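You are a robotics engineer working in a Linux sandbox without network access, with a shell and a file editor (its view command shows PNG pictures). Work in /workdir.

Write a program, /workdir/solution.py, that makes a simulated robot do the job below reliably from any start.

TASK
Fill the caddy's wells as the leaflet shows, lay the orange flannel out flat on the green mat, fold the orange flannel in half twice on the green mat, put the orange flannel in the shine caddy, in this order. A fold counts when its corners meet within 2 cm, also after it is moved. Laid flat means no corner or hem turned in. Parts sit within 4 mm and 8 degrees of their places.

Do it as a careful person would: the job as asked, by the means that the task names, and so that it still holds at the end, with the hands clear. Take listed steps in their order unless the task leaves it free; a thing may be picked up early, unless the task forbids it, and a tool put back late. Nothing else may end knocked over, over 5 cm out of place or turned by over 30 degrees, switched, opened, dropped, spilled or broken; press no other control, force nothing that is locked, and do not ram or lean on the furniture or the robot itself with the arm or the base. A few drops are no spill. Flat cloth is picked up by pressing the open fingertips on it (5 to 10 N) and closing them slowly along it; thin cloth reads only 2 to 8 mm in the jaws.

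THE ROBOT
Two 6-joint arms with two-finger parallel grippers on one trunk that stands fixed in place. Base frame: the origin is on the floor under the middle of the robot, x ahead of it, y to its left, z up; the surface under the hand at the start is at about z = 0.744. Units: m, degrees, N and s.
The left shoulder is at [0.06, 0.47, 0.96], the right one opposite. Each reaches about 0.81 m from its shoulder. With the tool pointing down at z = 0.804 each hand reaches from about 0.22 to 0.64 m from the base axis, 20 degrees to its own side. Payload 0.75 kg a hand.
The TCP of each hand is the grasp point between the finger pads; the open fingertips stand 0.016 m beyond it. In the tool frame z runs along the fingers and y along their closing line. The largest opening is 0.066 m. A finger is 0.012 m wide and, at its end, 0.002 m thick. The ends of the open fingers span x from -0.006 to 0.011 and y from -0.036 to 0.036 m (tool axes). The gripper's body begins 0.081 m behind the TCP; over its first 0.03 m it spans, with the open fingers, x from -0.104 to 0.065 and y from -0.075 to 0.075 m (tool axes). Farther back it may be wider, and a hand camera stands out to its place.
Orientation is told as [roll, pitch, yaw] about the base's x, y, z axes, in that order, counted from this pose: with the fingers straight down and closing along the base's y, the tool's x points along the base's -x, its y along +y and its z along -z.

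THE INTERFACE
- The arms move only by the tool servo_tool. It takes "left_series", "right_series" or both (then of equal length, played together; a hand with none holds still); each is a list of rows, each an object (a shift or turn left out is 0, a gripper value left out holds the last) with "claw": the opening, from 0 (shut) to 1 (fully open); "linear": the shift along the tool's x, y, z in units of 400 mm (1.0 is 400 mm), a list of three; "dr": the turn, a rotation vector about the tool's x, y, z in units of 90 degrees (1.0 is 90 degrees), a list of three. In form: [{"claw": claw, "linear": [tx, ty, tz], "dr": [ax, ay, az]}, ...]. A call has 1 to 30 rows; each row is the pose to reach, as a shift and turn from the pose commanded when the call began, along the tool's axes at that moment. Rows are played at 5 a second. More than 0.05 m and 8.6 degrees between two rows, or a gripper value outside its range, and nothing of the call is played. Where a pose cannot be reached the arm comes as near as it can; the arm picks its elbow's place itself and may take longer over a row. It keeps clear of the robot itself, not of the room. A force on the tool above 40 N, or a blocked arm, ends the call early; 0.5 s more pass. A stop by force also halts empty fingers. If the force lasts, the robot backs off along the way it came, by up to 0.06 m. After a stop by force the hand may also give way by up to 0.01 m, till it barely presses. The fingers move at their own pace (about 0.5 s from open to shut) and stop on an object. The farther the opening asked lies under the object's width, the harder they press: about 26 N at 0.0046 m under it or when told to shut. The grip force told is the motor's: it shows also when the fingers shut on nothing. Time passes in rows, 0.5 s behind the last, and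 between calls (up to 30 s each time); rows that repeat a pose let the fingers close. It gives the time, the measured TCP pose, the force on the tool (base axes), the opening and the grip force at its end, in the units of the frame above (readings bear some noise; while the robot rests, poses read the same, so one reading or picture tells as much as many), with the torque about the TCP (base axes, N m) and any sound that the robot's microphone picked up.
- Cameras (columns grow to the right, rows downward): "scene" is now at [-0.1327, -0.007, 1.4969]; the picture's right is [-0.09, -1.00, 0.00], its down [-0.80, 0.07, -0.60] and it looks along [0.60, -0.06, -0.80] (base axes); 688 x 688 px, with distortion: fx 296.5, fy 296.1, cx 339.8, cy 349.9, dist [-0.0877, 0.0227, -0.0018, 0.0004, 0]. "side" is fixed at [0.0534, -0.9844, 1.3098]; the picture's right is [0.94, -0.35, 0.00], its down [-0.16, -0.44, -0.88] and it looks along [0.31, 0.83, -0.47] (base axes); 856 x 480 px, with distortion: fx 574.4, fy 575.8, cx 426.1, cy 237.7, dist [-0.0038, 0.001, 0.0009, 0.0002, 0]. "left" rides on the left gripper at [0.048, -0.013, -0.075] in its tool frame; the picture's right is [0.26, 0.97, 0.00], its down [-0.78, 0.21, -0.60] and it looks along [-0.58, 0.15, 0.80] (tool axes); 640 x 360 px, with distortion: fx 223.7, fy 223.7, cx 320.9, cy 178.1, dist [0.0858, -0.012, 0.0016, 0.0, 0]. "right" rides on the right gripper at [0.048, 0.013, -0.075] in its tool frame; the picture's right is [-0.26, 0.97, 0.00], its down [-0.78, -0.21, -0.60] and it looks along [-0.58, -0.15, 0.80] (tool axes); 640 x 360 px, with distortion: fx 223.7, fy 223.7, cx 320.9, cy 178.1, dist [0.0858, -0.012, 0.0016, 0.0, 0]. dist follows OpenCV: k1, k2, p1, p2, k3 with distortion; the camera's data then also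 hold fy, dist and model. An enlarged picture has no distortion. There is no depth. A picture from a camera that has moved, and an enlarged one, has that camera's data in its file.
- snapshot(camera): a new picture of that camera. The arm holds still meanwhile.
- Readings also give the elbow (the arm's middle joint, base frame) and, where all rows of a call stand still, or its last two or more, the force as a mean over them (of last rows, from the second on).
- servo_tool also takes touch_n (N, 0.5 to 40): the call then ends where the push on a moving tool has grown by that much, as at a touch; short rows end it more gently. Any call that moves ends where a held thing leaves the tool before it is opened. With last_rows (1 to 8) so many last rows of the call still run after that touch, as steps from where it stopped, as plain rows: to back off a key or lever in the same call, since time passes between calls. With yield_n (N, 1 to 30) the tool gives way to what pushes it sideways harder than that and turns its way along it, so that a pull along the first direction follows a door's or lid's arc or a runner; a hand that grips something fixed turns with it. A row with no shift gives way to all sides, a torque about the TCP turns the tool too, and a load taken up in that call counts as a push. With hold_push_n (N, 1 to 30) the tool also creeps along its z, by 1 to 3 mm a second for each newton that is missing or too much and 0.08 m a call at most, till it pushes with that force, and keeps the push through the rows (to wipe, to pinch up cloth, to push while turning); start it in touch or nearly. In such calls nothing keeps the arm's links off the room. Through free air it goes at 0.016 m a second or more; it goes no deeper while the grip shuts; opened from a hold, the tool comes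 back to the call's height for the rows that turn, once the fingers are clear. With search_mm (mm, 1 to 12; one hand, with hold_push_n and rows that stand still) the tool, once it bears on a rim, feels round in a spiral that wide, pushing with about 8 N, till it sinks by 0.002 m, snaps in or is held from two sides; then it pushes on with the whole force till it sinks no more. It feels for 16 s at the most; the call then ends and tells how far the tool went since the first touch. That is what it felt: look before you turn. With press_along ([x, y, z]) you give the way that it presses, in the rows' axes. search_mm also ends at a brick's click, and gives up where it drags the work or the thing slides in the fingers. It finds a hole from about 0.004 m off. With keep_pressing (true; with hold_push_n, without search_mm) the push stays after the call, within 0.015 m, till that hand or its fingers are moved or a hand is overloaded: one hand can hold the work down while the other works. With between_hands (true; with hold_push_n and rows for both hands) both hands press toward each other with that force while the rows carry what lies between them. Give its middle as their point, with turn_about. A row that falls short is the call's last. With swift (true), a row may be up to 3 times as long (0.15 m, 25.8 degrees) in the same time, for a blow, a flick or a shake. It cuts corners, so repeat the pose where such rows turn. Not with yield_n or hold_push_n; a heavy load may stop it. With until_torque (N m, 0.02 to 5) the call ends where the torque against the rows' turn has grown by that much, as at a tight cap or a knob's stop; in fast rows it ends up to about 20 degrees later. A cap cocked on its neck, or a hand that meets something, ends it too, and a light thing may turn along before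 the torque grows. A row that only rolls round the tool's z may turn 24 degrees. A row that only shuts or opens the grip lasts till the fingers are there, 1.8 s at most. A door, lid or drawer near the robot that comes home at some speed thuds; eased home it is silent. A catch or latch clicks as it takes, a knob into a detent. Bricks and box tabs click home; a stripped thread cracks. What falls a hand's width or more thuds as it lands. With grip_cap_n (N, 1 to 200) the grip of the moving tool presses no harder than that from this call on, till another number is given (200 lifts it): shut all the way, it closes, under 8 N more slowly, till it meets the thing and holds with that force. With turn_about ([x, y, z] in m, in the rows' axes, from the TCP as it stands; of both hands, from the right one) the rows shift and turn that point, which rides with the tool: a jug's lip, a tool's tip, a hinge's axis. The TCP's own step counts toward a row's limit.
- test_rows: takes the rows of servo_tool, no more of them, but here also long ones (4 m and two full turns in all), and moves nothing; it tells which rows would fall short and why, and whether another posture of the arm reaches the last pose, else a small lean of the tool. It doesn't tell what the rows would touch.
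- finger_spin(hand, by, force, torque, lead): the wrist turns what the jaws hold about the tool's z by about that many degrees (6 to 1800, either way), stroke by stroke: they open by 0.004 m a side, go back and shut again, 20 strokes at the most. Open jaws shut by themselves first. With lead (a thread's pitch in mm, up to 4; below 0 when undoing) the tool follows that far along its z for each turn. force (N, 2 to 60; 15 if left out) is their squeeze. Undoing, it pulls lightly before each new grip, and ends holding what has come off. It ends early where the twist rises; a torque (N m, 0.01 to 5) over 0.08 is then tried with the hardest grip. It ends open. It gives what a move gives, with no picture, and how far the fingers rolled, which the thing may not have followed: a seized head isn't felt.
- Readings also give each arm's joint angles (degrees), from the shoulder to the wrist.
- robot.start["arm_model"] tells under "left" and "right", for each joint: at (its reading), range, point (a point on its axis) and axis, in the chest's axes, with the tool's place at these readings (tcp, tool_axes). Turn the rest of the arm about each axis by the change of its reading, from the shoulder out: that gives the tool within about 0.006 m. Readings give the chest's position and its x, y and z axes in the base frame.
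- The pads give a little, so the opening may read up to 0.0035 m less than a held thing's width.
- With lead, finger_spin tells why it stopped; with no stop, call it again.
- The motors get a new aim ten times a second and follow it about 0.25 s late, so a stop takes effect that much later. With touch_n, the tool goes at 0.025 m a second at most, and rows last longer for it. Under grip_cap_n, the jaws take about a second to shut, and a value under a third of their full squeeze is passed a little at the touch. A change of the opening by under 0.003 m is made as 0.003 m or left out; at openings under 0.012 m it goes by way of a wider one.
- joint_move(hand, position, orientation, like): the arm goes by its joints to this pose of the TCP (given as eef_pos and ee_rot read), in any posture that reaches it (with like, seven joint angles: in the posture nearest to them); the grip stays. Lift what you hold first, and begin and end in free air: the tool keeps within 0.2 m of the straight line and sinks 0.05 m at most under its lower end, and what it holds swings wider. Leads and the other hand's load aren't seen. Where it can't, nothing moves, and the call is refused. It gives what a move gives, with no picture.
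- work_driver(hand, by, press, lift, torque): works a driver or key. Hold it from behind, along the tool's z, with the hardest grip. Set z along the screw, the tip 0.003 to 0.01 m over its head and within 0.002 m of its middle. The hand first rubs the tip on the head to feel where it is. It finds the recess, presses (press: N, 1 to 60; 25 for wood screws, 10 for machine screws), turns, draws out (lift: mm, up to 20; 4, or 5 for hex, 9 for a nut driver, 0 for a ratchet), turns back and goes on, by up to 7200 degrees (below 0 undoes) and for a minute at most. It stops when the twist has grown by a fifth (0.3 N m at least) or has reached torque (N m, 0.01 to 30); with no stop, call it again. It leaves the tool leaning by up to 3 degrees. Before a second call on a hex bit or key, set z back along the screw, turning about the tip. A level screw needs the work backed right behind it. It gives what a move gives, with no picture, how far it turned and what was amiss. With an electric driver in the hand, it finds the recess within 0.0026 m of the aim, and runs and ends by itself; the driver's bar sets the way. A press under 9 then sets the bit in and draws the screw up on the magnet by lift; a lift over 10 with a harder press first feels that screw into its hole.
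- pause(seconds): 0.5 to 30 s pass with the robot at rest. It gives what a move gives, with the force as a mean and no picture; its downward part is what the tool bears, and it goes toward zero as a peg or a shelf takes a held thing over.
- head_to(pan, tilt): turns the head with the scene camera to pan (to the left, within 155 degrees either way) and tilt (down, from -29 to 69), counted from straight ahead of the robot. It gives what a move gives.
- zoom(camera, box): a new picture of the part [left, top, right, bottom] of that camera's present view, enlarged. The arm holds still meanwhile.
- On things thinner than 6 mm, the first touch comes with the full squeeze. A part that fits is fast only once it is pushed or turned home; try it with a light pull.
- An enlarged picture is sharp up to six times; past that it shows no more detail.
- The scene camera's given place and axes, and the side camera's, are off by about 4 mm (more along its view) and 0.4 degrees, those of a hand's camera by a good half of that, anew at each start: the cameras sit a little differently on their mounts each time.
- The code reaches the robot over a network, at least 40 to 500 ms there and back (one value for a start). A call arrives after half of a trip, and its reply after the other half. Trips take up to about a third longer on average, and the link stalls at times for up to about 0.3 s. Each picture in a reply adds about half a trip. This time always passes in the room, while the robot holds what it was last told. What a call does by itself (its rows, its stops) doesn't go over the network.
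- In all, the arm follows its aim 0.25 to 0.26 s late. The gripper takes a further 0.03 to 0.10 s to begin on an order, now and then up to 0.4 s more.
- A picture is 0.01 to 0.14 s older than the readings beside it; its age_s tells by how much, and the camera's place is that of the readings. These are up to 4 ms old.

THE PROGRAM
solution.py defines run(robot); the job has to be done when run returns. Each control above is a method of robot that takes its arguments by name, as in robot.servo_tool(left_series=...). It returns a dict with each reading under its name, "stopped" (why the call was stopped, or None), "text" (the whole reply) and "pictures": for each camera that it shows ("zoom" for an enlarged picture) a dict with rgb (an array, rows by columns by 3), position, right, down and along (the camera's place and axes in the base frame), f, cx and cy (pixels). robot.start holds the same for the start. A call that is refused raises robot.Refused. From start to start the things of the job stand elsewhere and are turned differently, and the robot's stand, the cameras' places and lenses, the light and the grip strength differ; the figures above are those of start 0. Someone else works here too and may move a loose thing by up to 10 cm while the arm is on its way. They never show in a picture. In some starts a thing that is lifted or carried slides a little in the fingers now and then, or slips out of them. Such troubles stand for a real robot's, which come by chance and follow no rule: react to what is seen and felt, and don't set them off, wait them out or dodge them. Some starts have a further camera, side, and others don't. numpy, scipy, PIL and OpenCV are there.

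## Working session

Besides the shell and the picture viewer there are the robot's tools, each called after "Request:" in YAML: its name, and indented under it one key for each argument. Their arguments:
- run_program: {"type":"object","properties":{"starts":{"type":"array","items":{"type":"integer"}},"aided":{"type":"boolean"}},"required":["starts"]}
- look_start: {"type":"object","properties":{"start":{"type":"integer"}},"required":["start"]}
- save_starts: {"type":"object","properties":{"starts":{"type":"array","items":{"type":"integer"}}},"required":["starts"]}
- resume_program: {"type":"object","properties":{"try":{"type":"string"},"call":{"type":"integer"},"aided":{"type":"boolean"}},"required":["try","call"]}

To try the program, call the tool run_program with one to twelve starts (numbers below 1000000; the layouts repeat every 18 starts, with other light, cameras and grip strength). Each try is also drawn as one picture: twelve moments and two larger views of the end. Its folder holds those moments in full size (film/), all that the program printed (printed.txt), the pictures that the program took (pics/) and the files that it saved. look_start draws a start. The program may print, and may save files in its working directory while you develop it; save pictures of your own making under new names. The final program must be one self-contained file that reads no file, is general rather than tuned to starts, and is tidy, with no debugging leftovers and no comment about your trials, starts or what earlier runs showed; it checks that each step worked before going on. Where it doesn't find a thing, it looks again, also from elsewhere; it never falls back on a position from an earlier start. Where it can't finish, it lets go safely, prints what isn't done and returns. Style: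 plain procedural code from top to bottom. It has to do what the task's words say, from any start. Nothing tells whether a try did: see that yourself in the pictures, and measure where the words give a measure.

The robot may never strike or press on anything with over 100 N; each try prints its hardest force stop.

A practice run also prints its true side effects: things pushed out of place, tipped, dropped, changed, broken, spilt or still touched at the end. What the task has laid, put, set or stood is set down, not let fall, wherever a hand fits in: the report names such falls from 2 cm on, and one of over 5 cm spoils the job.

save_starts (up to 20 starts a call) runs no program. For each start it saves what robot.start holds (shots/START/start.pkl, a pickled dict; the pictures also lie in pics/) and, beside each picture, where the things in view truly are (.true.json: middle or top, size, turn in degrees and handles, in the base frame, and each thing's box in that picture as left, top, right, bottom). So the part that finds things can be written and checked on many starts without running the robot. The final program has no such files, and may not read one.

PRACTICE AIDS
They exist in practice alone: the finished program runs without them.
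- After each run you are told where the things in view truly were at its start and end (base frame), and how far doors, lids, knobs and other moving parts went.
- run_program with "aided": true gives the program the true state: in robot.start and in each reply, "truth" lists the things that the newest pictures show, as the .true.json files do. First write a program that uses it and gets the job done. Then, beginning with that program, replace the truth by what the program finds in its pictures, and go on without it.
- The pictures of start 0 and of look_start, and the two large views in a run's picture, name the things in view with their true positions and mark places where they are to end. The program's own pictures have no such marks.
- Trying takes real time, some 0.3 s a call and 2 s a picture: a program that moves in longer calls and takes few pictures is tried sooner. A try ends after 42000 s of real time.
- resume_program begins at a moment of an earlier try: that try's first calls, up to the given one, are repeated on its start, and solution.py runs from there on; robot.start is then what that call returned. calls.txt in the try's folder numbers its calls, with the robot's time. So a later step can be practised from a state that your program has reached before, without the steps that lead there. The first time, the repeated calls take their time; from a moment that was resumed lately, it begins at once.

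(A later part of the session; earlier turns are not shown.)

```bash
cd /workdir && ls dev && wc -l dev/[0-9]*.py && cat dev/build.sh && cat dev/e40.py && cat dev/dbg.py
```

```text
10_core.py
20_survey.py
25_hands.py
30_parts.py
35_flannel.py
40_cloth.py
50_flatten.py
60_fold.py
70_stow.py
80_job.py
__pycache__
_cache.py
_dbl12.py
_flat12.py
_laid12.py
_quart12.py
_slid12.py
_state.py
_v.py
base0.py
both.sh
build.sh
cache.py
calls.py
cl.sh
corners.py
crops.py
dbg.py
dry.py
e1.py
e10.py
e11.py
e12.py
e13.py
e14.py
e15.py
e16.py
e17.py
e18.py
e19.py
e2.py
e20.py
e21.py
e22.py
e23.py
e24.py
e25.py
e26.py
e27.py
e28.py
e29.py
e3.py
e30.py
e31.py
e32.py
e33.py
e34.py
e35.py
e4.py
e40.py
e5.py
e6.py
e7.py
e8.py
e9.py
ex.py
fl.sh
last.sh
lg.sh
load.py
mont.py
obs1.pkl
old_cloth.py
old_flatten.py
old_flatten2.py
old_fold.py
old_fold2.py
old_fold3.py
old_fold4.py
old_fold5.py
old_fold6.py
old_fold7.py
old_parts.py
old_parts2.py
peeks.py
resume.py
seq.py
sh.sh
shape.py
sim.py
t1.py
t10.py
t11.py
t12.py
t13.py
t14.py
t15.py
t16.py
t17.py
t18.py
t19.py
t2.py
t20.py
t21.py
t22.py
t23.py
t24.py
t25.py
t26.py
t27.py
t28.py
t29.py
t3.py
t30.py
t31.py
t32.py
t33.py
t34.py
t4.py
t40.py
t41.py
t42.py
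t5.py
t6.py
t7.py
t8.py
t9.py
tips.py
util.py
   459 dev/10_core.py
   368 dev/20_survey.py
   122 dev/25_hands.py
   434 dev/30_parts.py
   143 dev/35_flannel.py
   123 dev/40_cloth.py
   261 dev/50_flatten.py
   158 dev/60_fold.py
    92 dev/70_stow.py
    34 dev/80_job.py
  2194 total
#!/bin/bash
# build.sh exp.py -> dev build with logging; build.sh -> final
cd /workdir
if [ -n "$1" ]; then cat dev/[1-8][0-9]_*.py dev/dbg.py "$@" > solution.py; else cat dev/[1-9][0-9]_*.py > solution.py; fi
python3 -m py_compile solution.py && wc -l solution.py; date

@guarded
def run(robot):
    prepare(robot)
    fill_wells()
    mark("filled")
    PEEK.update(["hang"])
    undone = []
    fold_and_put_away(undone)
    log("PAIRS", pairs(cloth("end")))


import pickle, time, copy, base64, zlib
CALLS = []
VIEWS = []
MARKS = {}
BASE = [0]
_command = command
def command(name, **arguments):
    try:
        reply = _command(name, **arguments)
    except state["robot"].Refused as e:
        log("REFUSED", name, str(e)[:200]); raise
    if reply.get("truth"):
        state.setdefault("truth", {}).update({t["name"]: t for t in reply["truth"]})
    CALLS.append((name, arguments, {k: v for k, v in reply.items() if k not in ("pictures",)}))
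    if reply.get("stopped"): log("STOPPED", name, str(reply["stopped"])[:150])
    for m in re.findall(r"\w+ hand out of reach.*", reply.get("text", "")): log("SHORT", m[:5], m[55:160])
    return reply
def _keep(f):
    def g(*a, **k):
        v = f(*a, **k); VIEWS.append((len(CALLS), dict({k: x for k, x in v.items() if k != "rgb"}, truth=dict(state.get("truth", {}))))); return v
    return g
hand_view, scene_zoom, scene_view = _keep(hand_view), _keep(scene_zoom), _keep(scene_view)
def log(*a):
    with np.printoptions(precision=4, suppress=True, linewidth=250), open("log.txt", "a") as f:
        print(BASE[0] + len(CALLS), "t%.0f" % state["readings"]["clock"], *a, file=f)
def thing(name):
    return state.get("truth", {}).get(name) or [t for t in state["robot"].start["truth"] if t["name"] == name][0]
def show(hand, tag=""):
    p, R = hand_pose(hand); g, G = state["goal"][hand]; r = state["readings"]
    log(tag, hand, p, "miss", np.round((p - g) * 1000, 1), np.round(np.degrees(turn_between(G, R)), 1), "F", r[hand + "_wrist_force"], "w", r[hand + "_grip_width"], r[hand + "_finger_force"])
def _plain():
    s = {k: v for k, v in state.items() if k not in ("robot", "lens", "readings")}
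    s["lens"] = dict({k: v for k, v in state["lens"].items() if k not in ("rgb", "colours")}, shape=state["lens"]["rgb"].shape)
    s["readings"] = {k: v for k, v in state["readings"].items() if k not in ("pictures", "text", "truth")}
    return copy.deepcopy(s)
def mark(name):
    MARKS[name] = (BASE[0] + len(CALLS), _plain()); log("MARK", name); dump()
def restore(robot):
    n, s = pickle.loads(zlib.decompress(base64.b64decode(SAVED)))
    BASE[0] = n; state["push"] = {h: 0.0 for h in HANDS}; state["astray"] = set(); state.update(s); state["robot"] = robot
    state["lens"]["rgb"] = np.zeros(state["lens"]["shape"], np.uint8)
    log("RESTORED", robot.start.get("clock"))
def dump():
    pickle.dump((CALLS, VIEWS, _plain()), open("log.pkl", "wb")); pickle.dump(MARKS, open("marks.pkl", "wb"))
def guarded(f):
    def run(robot):
        try:
            f(robot)
        except Exception:
            import traceback
            log(traceback.format_exc()); print(traceback.format_exc()[-400:])
        dump()
    return run
def prepare(robot):
    begin(robot)
    key = tuple(round(float(v), 2) for v in (state["lens"]["f"], state["lens"]["cx"]))
    known = [v for k, v in pickle.loads(zlib.decompress(base64.b64decode(CACHE))).items() if k[-2:] == key]
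    park(HANDS)
    if known:
        state.update(known[0])
        for hand in HANDS: state["goal"][hand] = hand_pose(hand)
        log("cached calibration")
    else:
        survey()
        for hand in HANDS:
            calibrate(hand); park([hand])
        mark("calibrated")
def cloth(tag=""):
    t = thing("orange flannel"); c = np.array(t["own_corners"])
    log("CLOTH", tag, t["lies_open"], t["own_corners"], "top", t["top_z"], "sides", np.linalg.norm(c - np.roll(c, 1, 0), axis=1))
    return c + np.r_[state["mat"][:2] - thing("green mat")["top"][:2], 0]
def cloth_now():
    return np.array(thing("orange flannel")["own_corners"])
def look(tag, centre=None, r=0.22):
    m = state["mat"] if centre is None else centre
    scene_zoom(corners_of([m[0], m[1], 0], (r, r), MAT_Z if centre is None else centre[2]))
    return cloth(tag)
STYLE = {"roll": 3, "out": 0.028, "open": 0.04, "walk": (0.32, 0.87), "push": 11, "over": 0.02, "off": 0.0, "hem": 0.046, "jaws": 0.044, "far": 0.028, "near": 0.018, "pitch2": 38, "inset": 0.01, "pre": 1.5, "lower": 0.005, "way": 15, "stow": 0.03, "pitch": 10, "drag": 0.05, "tilt": 30, "gather": 0.015, "ungather": 0.025, "rounds": 6, "tries": 1}
PEEK = set()
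def pairs(c): return np.round(1000 * np.sort([np.linalg.norm(a - b) for i, a in enumerate(c) for b in c[:i]]))
def seen(tag):
    f = look_at_flannel(); VIEWS[-1][1]["tag"] = tag
    c = cloth("%s A %.3f S %s G %s D %.0f" % (tag, f["area"] / FLANNEL ** 2, np.round(f["sides"] * 1000), np.round(f["gaps"] * 1000), 1000 * f["dent"]))
    mark(tag + "." * sum(k.rstrip(".") == tag for k in MARKS))
    if "fold" in tag or "carried" in tag or "missed" in tag: log("PAIRS", pairs(c))
    return f, c
def peek(hands, tag):
    for hand in hands:
        if tag in ("push", "shut", "up", "laid", "opened", "swept"):
            r = state["readings"]; g = state["goal"][hand]
            log("  ", tag, hand, tips_of(hand), "miss", np.round((hand_pose(hand)[0] - g[0]) * 1000, 1), "lean %.0f" % math.degrees(math.acos(min(-g[1][2, 2], 1))), "Fz", r[hand + "_wrist_force"][2], "w", r[hand + "_grip_width"], r[hand + "_finger_force"])
        if tag in PEEK and tag not in ("hang", "laid"): hand_view(hand, (140, 30, 500, 270)); VIEWS[-1][1]["tag"] = "s " + tag + " " + hand
    if tag in ("down", "opened") and "both" in PEEK:
        state["lens"] = state["lens"]; scene_zoom(corners_of([0.38, 0, 0], (0.01, 0.01), MAT_Z)); cloth(tag)
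    if tag in PEEK and tag in ("hang", "laid"):
        m = np.mean([tips_of(h) for h in hands], 0); m[2] = (m[2] + MAT_Z) / 2
        scene_zoom(corners_of([m[0], m[1], 0], (0.2, 0.2), m[2])); VIEWS[-1][1]["tag"] = "look " + tag; cloth(tag)
```

```bash
cd /workdir && cat dev/10_*.py
```

```text
"""Fills the shine caddy, lays the flannel flat, folds it twice and puts it in the caddy."""
import itertools
import math
import re

import cv2
import numpy as np
from scipy.ndimage import gaussian_filter1d, maximum_filter1d
from scipy.optimize import least_squares
from scipy.spatial.transform import Rotation

# ---------------------------------------------------------------- the robot

HANDS = ("left", "right")
SIDE = {"left": 1.0, "right": -1.0}
SHOULDER = {hand: np.array([0.06, 0.47 * SIDE[hand], 0.96]) for hand in HANDS}
UPPER_ARM, FOREARM, WRIST_TO_TCP = 0.3058, 0.300, 0.1997
TIP = 0.016  # the fingertips beyond the TCP
FULL_OPENING = 0.066
JOINT_LOW = np.radians([-170, -85, 14, -150, 12, -165])
JOINT_HIGH = np.radians([170, 79.5, 160, 150, 120, 165])
JOINT_FRICTION = np.array([0.0031, 0.0139, 0.0120, 0.0032, 0.0041, 0.0071])  # rad of command lost to friction
JOINT_SOFTNESS = np.array([0.0, 0.029, 0.030, 0.045, 0.045, 0.056])  # rad of sag per unit of gravity load
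JOINT_STIFFNESS = np.array([50.0, 300.0, 250.0, 12.0, 42.0, 12.0])  # N m for each rad
FINGERTIP = np.array([0.003, 0.0, TIP])  # midway between the ends of the fingers, in tool axes
PLATFORM_X, PLATFORM_Z = 0.18, 0.83  # front edge and top of the robot's stand
UP = np.array([0.0, 0.0, 1.0])
FINGERS_DOWN = np.diag([-1.0, 1.0, -1.0])

# What the program knows: the robot, its last readings, its calibration and the places of things.
state = {}


class Trouble(Exception):
    """A step could not be done."""


# ---------------------------------------------------------------- geometry

def unit(v):
    return v / max(np.linalg.norm(v), 1e-12)


def turn(vector):
    return Rotation.from_rotvec(vector).as_matrix()


def turn_between(start, end):
    """The rotation vector, in base axes, that takes one set of axes to another."""
    return Rotation.from_matrix(end @ start.T).as_rotvec()


def at_height(point, z):
    return np.array([point[0], point[1], z])


def heading(angle):
    return np.array([math.cos(angle), math.sin(angle), 0.0])


def bearing(vector):
    return math.atan2(vector[1], vector[0])


def wrapped(angle, period=2 * math.pi):
    return (angle + period / 2) % period - period / 2


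def from_frame(frame, points):
    """Base coordinates of points given in a level frame (x, y, yaw)."""
    return np.asarray(points, float) @ turn(UP * frame[2]).T + [frame[0], frame[1], 0.0]


def to_frame(frame, points):
    return (np.asarray(points, float) - [frame[0], frame[1], 0.0]) @ turn(UP * frame[2])


# ---------------------------------------------------------------- kinematics

def joints_of(hand, position, axes):
    """The six joint angles that give a TCP pose, with the elbow up."""
    reach = position - WRIST_TO_TCP * axes[:, 2] - SHOULDER[hand]
    out, length = unit(at_height(reach, 0.0)), np.linalg.norm(reach)
    across = np.array([-out[1], out[0], 0.0])
    cosine = (UPPER_ARM ** 2 + length ** 2 - FOREARM ** 2) / (2 * UPPER_ARM * length)
    rise = math.atan2(reach[2], reach @ out) + math.acos(min(cosine, 1.0))
    forearm = unit(reach - UPPER_ARM * (math.cos(rise) * out + math.sin(rise) * UP))
    hinge = unit(np.cross(forearm, axes[:, 2]))
    return np.array([
        bearing(out), math.pi / 2 - rise, rise - math.atan2(forearm[2], forearm @ out),
        math.atan2(np.cross(across, hinge) @ forearm, across @ hinge),
        math.acos(np.clip(forearm @ axes[:, 2], -1, 1)),
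        math.atan2(np.cross(hinge, axes[:, 1]) @ axes[:, 2], hinge @ axes[:, 1])])


def arm_shape(hand, q):
    """Elbow, wrist, wrist hinge axis and tool axes for six joint angles."""
    out = heading(q[0])
    across = np.array([-out[1], out[0], 0.0])
    elbow = SHOULDER[hand] + UPPER_ARM * (math.sin(q[1]) * out + math.cos(q[1]) * UP)
    forearm = math.sin(q[1] + q[2]) * out + math.cos(q[1] + q[2]) * UP
    hinge = math.cos(q[3]) * across + math.sin(q[3]) * np.cross(forearm, across)
    z = math.cos(q[4]) * forearm + math.sin(q[4]) * np.cross(hinge, forearm)
    y = math.cos(q[5]) * hinge + math.sin(q[5]) * np.cross(z, hinge)
    return elbow, elbow + FOREARM * forearm, hinge, np.array([np.cross(y, z), y, z]).T


def pose_of(hand, q):
    _, wrist, _, axes = arm_shape(hand, q)
    return wrist + WRIST_TO_TCP * axes[:, 2], axes


def gravity_load(hand, q):
    """The pull of the arm's weight on each joint, as a lever length."""
    elbow, wrist, hinge, axes = arm_shape(hand, q)
    tcp = wrist + WRIST_TO_TCP * axes[:, 2]
    out, shoulder = heading(q[0]), SHOULDER[hand]
    hand_moment = np.cross(tcp - wrist - 0.04 * axes[:, 0], -UP)
    return np.array([0.0, (elbow + tcp - 2 * shoulder) @ out, (0.7 * wrist + 0.3 * tcp - elbow) @ out,
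                     hand_moment @ unit(wrist - elbow), hand_moment @ hinge, hand_moment @ axes[:, 2]])


def joint_error(hand, q, errors):
    """How far the joints truly stand beyond their readings."""
    load = gravity_load(hand, q)
    return errors[:6] + errors[6:12] * load + errors[12:18] * np.tanh(load / 0.01)


def true_pose(hand, q, errors):
    position, axes = pose_of(hand, q + joint_error(hand, q, errors))
    return position + errors[18:21] + axes @ errors[21:24], axes


def readings_for(hand, position, axes):
    """The joint readings at which the tool truly has this pose."""
    errors = state["errors"][hand]
    q = joints_of(hand, position - errors[18:21] - axes @ errors[21:24], axes)
    return q - joint_error(hand, q - errors[:6], errors)


def within_reach(hand, position, axes):
    q = readings_for(hand, position, axes)
    return bool(np.all(q > JOINT_LOW) and np.all(q < JOINT_HIGH))


def tool_axes(facing, lean=np.zeros(3)):
    """Fingers down with the camera looking along a bearing, then the tips swung toward lean (rad)."""
    return turn(np.cross(lean, UP)) @ turn(UP * facing) @ FINGERS_DOWN


def attitude(axes):
    """The facing and the lean of these tool axes."""
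    lean = math.acos(min(-axes[2, 2], 1.0)) * unit(at_height(axes[:, 2], 0.0))
    return bearing(turn(np.cross(UP, lean)) @ -axes[:, 0]), lean


def outward(hand, position):
    return unit(at_height(position - SHOULDER[hand], 0.0))


# ---------------------------------------------------------------- moving

def command(name, **arguments):
    reply = getattr(state["robot"], name)(**arguments)
    if "left_eef_pos" in reply:
        state["readings"] = reply
    return reply


def read_pose(hand):
    readings = state["readings"]
    axes = Rotation.from_euler("xyz", readings[hand + "_ee_rot"], degrees=True).as_matrix() @ FINGERS_DOWN
    return np.array(readings[hand + "_eef_pos"]), axes


def read_joints(hand):
    return joints_of(hand, *read_pose(hand))


def hand_pose(hand):
    """Where the tool truly is."""
    return true_pose(hand, read_joints(hand), state["errors"][hand])


def opening(hand):
    return state["readings"][hand + "_grip_width"]


def give(hand, q):
    """How far each joint gives way for each newton that pushes the fingertips up."""
    heights = [(position + axes @ FINGERTIP)[2] for position, axes in (pose_of(hand, q + step) for step in 1e-5 * np.eye(7, 6))]
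    return (np.array(heights[:6]) - heights[6]) / 1e-5 / JOINT_STIFFNESS


def motor_aim(hand, q, going):
    """The pose to command so that the soft joints, going this way, come to rest at readings q."""
    aim = q - JOINT_SOFTNESS * gravity_load(hand, q) + JOINT_FRICTION * going + state["trim"][hand]
    return pose_of(hand, aim - state["push"][hand] * give(hand, q) if state["push"][hand] else aim)


def play(aims, claws=None, **options):
    """Plays lists of commanded poses, for one hand or both, in one call."""
    series = {}
    for hand, poses in aims.items():
        origin, frame = state["aim"][hand]
        rows = [{"linear": (frame.T @ (position - origin) / 0.4).tolist(),
                 "dr": (frame.T @ turn_between(frame, axes) / (math.pi / 2)).tolist()} for position, axes in poses]
        for row, claw in zip(rows, (claws or {}).get(hand, [])):
            row["claw"] = float(np.clip(claw, 0.0, 1.0))
        series[hand + "_series"] = rows
    reply = command("servo_tool", **series, **options)
    short = re.search(r"hand out of reach.*?row (\d+)", reply["text"])
    for hand, poses in aims.items():
        state["aim"][hand] = poses[int(short[1]) - 1 if short else -1]
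        if reply["stopped"]:
            take_stock(hand)
        elif short:
            state["goal"][hand] = hand_pose(hand)
            state["astray"].add(hand)
    return dict(reply, stopped=reply["stopped"] or short)


def take_stock(hand):
    """Takes the pose that the readings tell as the goal, after a call that ended at a place of its own."""
    state["goal"][hand] = hand_pose(hand)
    state["going"][hand], state["push"][hand] = np.zeros(6), 0.0
    state["aim"][hand] = motor_aim(hand, read_joints(hand), 0.0)
    state["astray"].add(hand)


def blend(hand, start, end, share, swing):
    """A pose between two others: on the straight line, or swinging round the shoulder.

    The wrist rolls the way that its range allows, which is not always the shorter one."""
    first, last = start[0] - SHOULDER[hand], end[0] - SHOULDER[hand]
    angle = wrapped(bearing(last) - bearing(first))
    (facing, lean), (end_facing, end_lean) = attitude(start[1]), attitude(end[1])
    roll = wrapped(end_facing - bearing(last)) - wrapped(facing - bearing(first))
    swung, whole = turn(UP * angle * share * swing), turn(-UP * angle * swing)
    return (SHOULDER[hand] + swung @ (first + share * (whole @ last - first)),
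            tool_axes(facing + share * (angle + roll), swung @ (lean + share * (whole @ end_lean - lean))))


def follow(paths, step=0.03, swing=False, jaws=None, widths=None, **options):
    """Takes the hands together through lists of true poses, at most step metres a row.

    With jaws, their opening changes evenly to that width on the way; widths gives an opening for each row."""
    aims = {hand: [] for hand in paths}
    for leg in range(len(next(iter(paths.values())))):
        ends = {hand: (state["goal"][hand], path[leg]) for hand, path in paths.items()}
        count = 1
        for hand, (start, end) in ends.items():
            middle = blend(hand, start, end, 0.5, swing)
            for a, b in ((start, middle), (middle, end)):
                count = max(count, math.ceil(2 * np.linalg.norm(b[0] - a[0]) / step - 1e-6),
                            math.ceil(2 * np.linalg.norm(turn_between(a[1], b[1])) / 0.11))
        for hand, (start, end) in ends.items():
            last = readings_for(hand, *start)
            for row in range(1, count + 1):
                q = readings_for(hand, *blend(hand, start, end, row / count, swing))
                state["going"][hand] = np.clip(state["going"][hand] + (q - last) / 0.002, -1, 1)
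                aims[hand].append(motor_aim(hand, q, state["going"][hand]))
                last = q
            state["goal"][hand] = end
    aims = short_rows(aims)
    rows = len(next(iter(aims.values())))
    claws = {} if jaws is None else {hand: claw_ramp(hand, jaws, rows) for hand in aims}
    if widths is not None:
        claws = {hand: np.r_[widths, [widths[-1]] * rows][:rows] / FULL_OPENING for hand in aims}
    for first in range(0, rows, 30):
        reply = play({hand: poses[first:first + 30] for hand, poses in aims.items()},
                     {hand: ramp[first:first + 30] for hand, ramp in claws.items()}, **options)
        if reply["stopped"]:
            break
    return reply


def claw_ramp(hand, width, rows):
    return np.linspace(opening(hand), width, rows + 1)[1:] / FULL_OPENING


def short_rows(aims):
    """Splits the rows that would be too long to be played."""
    split = {hand: [] for hand in aims}
    for row in range(len(next(iter(aims.values())))):
        ends = {hand: (poses[row - 1] if row else state["aim"][hand], poses[row]) for hand, poses in aims.items()}
        count = math.ceil(max(max(np.linalg.norm(b[0] - a[0]) / 0.049, np.linalg.norm(turn_between(a[1], b[1])) / 0.147,
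                                  1.0) for a, b in ends.values()))
        for hand, (start, end) in ends.items():
            split[hand] += [blend(hand, start, end, (k + 1) / count, False) for k in range(count)]
    return split


def move(hand, position, axes=None, **options):
    return follow({hand: [(position, state["goal"][hand][1] if axes is None else axes)]}, **options)


def settle(hands, tolerance=0.001, tries=4):
    """Nudges the joints until the hands rest at their goals."""
    for _ in range(tries):
        aims = {}
        for hand in hands:
            if np.linalg.norm(hand_pose(hand)[0] - state["goal"][hand][0]) > tolerance:
                wanted = readings_for(hand, *state["goal"][hand])
                miss = wanted - read_joints(hand)
                miss[np.abs(miss) < 0.0006] = 0.0
                reverse = miss * state["going"][hand] < 0
                state["trim"][hand] = np.clip(state["trim"][hand] + np.where(reverse, 0.5, 1.0) * miss, -0.04, 0.04)
                state["going"][hand] = np.where(miss != 0, np.sign(miss) * np.where(reverse, 0.7, 1.0),
                                                state["going"][hand])
                aims[hand] = [motor_aim(hand, wanted, state["going"][hand])]
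        if not aims:
            break
        play(short_rows(aims))


def set_jaws(widths, rows=1, **options):
    """Opens or closes the jaws of some hands to the given widths, over so many rows."""
    claws = {hand: claw_ramp(hand, width, rows) for hand, width in widths.items()}
    return play({hand: [state["aim"][hand]] * rows for hand in widths}, claws, **options)


def reset_aim(hand):
    """Commands the present goal outright, so that the commanded pose is known again. Only in free air."""
    state["trim"][hand] = np.zeros(6)
    position, axes = motor_aim(hand, readings_for(hand, *state["goal"][hand]), state["going"][hand])
    angles = Rotation.from_matrix(axes @ FINGERS_DOWN).as_euler("xyz", degrees=True)
    try:
        command("joint_move", hand=hand, position=position.tolist(), orientation=angles.tolist(),
                like=state["readings"][hand + "_joint angles"])
        state["aim"][hand] = (position, axes)
        state["astray"].discard(hand)
    except state["robot"].Refused:
        take_stock(hand)


def park(hands):
    """Lifts the hands and swings them aside, out of the scene camera's view of the bench."""
    paths = {}
    for hand in hands:
        position, axes = state["goal"][hand]
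        state["trim"][hand] = np.zeros(6)
        out = outward(hand, position)
        span = min((position - SHOULDER[hand]) @ out, 0.4)
        facing = math.radians(35) * SIDE[hand]
        rest = at_height(SHOULDER[hand] + 0.27 * heading(facing), 1.06)
        if np.linalg.norm(position - rest) > 0.08:
            paths[hand] = [(at_height(SHOULDER[hand] + span * out, 1.0), tool_axes(bearing(out))),
                           (rest, tool_axes(facing))]
    if paths:
        follow(paths, step=0.04, swing=True)
    for hand in sorted(state["astray"] & set(hands)):
        reset_aim(hand)


# ---------------------------------------------------------------- cameras

def camera_axes(view):
    return np.array([view["right"], view["down"], view["along"]]).T


def placed(view, position, axes):
    return dict(view, position=position, right=axes[:, 0], down=axes[:, 1], along=axes[:, 2])


def project(view, points):
    local = (np.asarray(points, float) - view["position"]) @ camera_axes(view)
    depth = np.maximum(local[..., 2], 1e-3)
    x, y = np.clip(local[..., 0] / depth, -2, 2), np.clip(local[..., 1] / depth, -2, 2)
    k1, k2, p1, p2, k3 = view.get("dist", np.zeros(5))
    r2 = x * x + y * y
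    scale = 1 + r2 * (k1 + r2 * (k2 + r2 * k3))
    u = x * scale + 2 * p1 * x * y + p2 * (r2 + 2 * x * x)
    v = y * scale + p1 * (r2 + 2 * y * y) + 2 * p2 * x * y
    return np.stack([view["f"] * u + view["cx"], view.get("fy", view["f"]) * v + view["cy"]], -1)


def sight_lines(view, pixels):
    matrix = np.array([[view["f"], 0, view["cx"]], [0, view.get("fy", view["f"]), view["cy"]], [0, 0, 1]])
    flat = cv2.undistortPoints(np.array(pixels, float).reshape(-1, 1, 2), matrix,
                               np.array(view.get("dist", np.zeros(5)), float))[:, 0]
    return np.c_[flat, np.ones(len(flat))] @ camera_axes(view).T


def on_level(view, pixels, z):
    """Where the lines of sight through pixels meet a level plane."""
    lines = sight_lines(view, pixels)
    return view["position"] + lines * ((z - view["position"][2]) / lines[:, 2])[:, None]


def sample(image, pixels):
    """Values of a picture at pixels; zero outside it."""
    shape = pixels.shape[:-1]
    flat = pixels.reshape(-1, 2).astype(np.float32)
    grid = np.resize(flat, (-(-max(len(flat), 1) // 1024), 1024, 2))
    values = cv2.remap(image, grid, None, cv2.INTER_LINEAR)
    return values.reshape((-1,) + image.shape[2:])[:len(flat)].reshape(shape + image.shape[2:])


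def level_grid(low, high, cell, z):
    xs, ys = np.meshgrid(np.arange(low[0], high[0], cell), np.arange(low[1], high[1], cell), indexing="ij")
    return np.stack([xs, ys, np.full_like(xs, z)], -1)


def corrected_scene(view, errors):
    return placed(view, view["position"] + errors[:3], turn(errors[3:6]) @ camera_axes(view))


def scene_view():
    view = command("snapshot", camera="scene")["pictures"]["scene"]
    state["lens"] = view
    return corrected_scene(view, state["scene errors"])


def scene_zoom(points):
    """An enlarged picture from the scene camera that holds these points."""
    pixels = project(corrected_scene(state["lens"], state["scene errors"]), points)
    size = np.array(state["lens"]["rgb"].shape[1::-1], float)
    half = min(max(np.ptp(pixels, axis=0).max() / 2, size[0] / 12), size.min() / 2)
    middle = np.clip((pixels.min(0) + pixels.max(0)) / 2, half, size - half)
    view = command("zoom", camera="scene", box=np.r_[middle - half, middle + half].tolist())["pictures"]["zoom"]
    return corrected_scene(view, state["scene errors"])


def corrected_hand(view, errors):
    position, axes = true_pose(view["hand"], view["joints"], errors)
    mount, mount_axes = state["mount"][view["hand"]]
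    mount, mount_axes = mount + errors[24:27], turn(errors[27:30]) @ mount_axes
    return dict(placed(view, position + axes @ mount, axes @ mount_axes), mount=(mount, mount_axes),
                tool=(position, axes))


def in_tool_frame(view):
    return placed(view, *view["mount"])


def hand_view(hand, box=None):
    """A picture from a hand's camera, or an enlarged part of it."""
    if box is None:
        view = command("snapshot", camera=hand)["pictures"][hand]
    else:
        view = command("zoom", camera=hand, box=[float(v) for v in box])["pictures"]["zoom"]
    mount, mount_axes = state["mount"][hand]
    axes = Rotation.from_matrix(camera_axes(view) @ mount_axes.T).as_matrix()
    view = dict(view, hand=hand, opening=opening(hand), joints=joints_of(hand, view["position"] - axes @ mount, axes))
    return corrected_hand(view, state["errors"][hand])


def begin(robot):
    state.update(robot=robot, readings=robot.start, lens=robot.start["pictures"]["scene"], goal={}, going={}, aim={},
                 mount={}, errors={hand: np.zeros(30) for hand in HANDS}, trim={hand: np.zeros(6) for hand in HANDS})
    state["scene errors"], state["push"], state["astray"] = np.zeros(6), {hand: 0.0 for hand in HANDS}, set()
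    for hand in HANDS:
        view, (position, axes) = robot.start["pictures"][hand], read_pose(hand)
        state["mount"][hand] = (axes.T @ (view["position"] - position),
                                Rotation.from_matrix(axes.T @ camera_axes(view)).as_matrix())
        take_stock(hand)
        reset_aim(hand)
```

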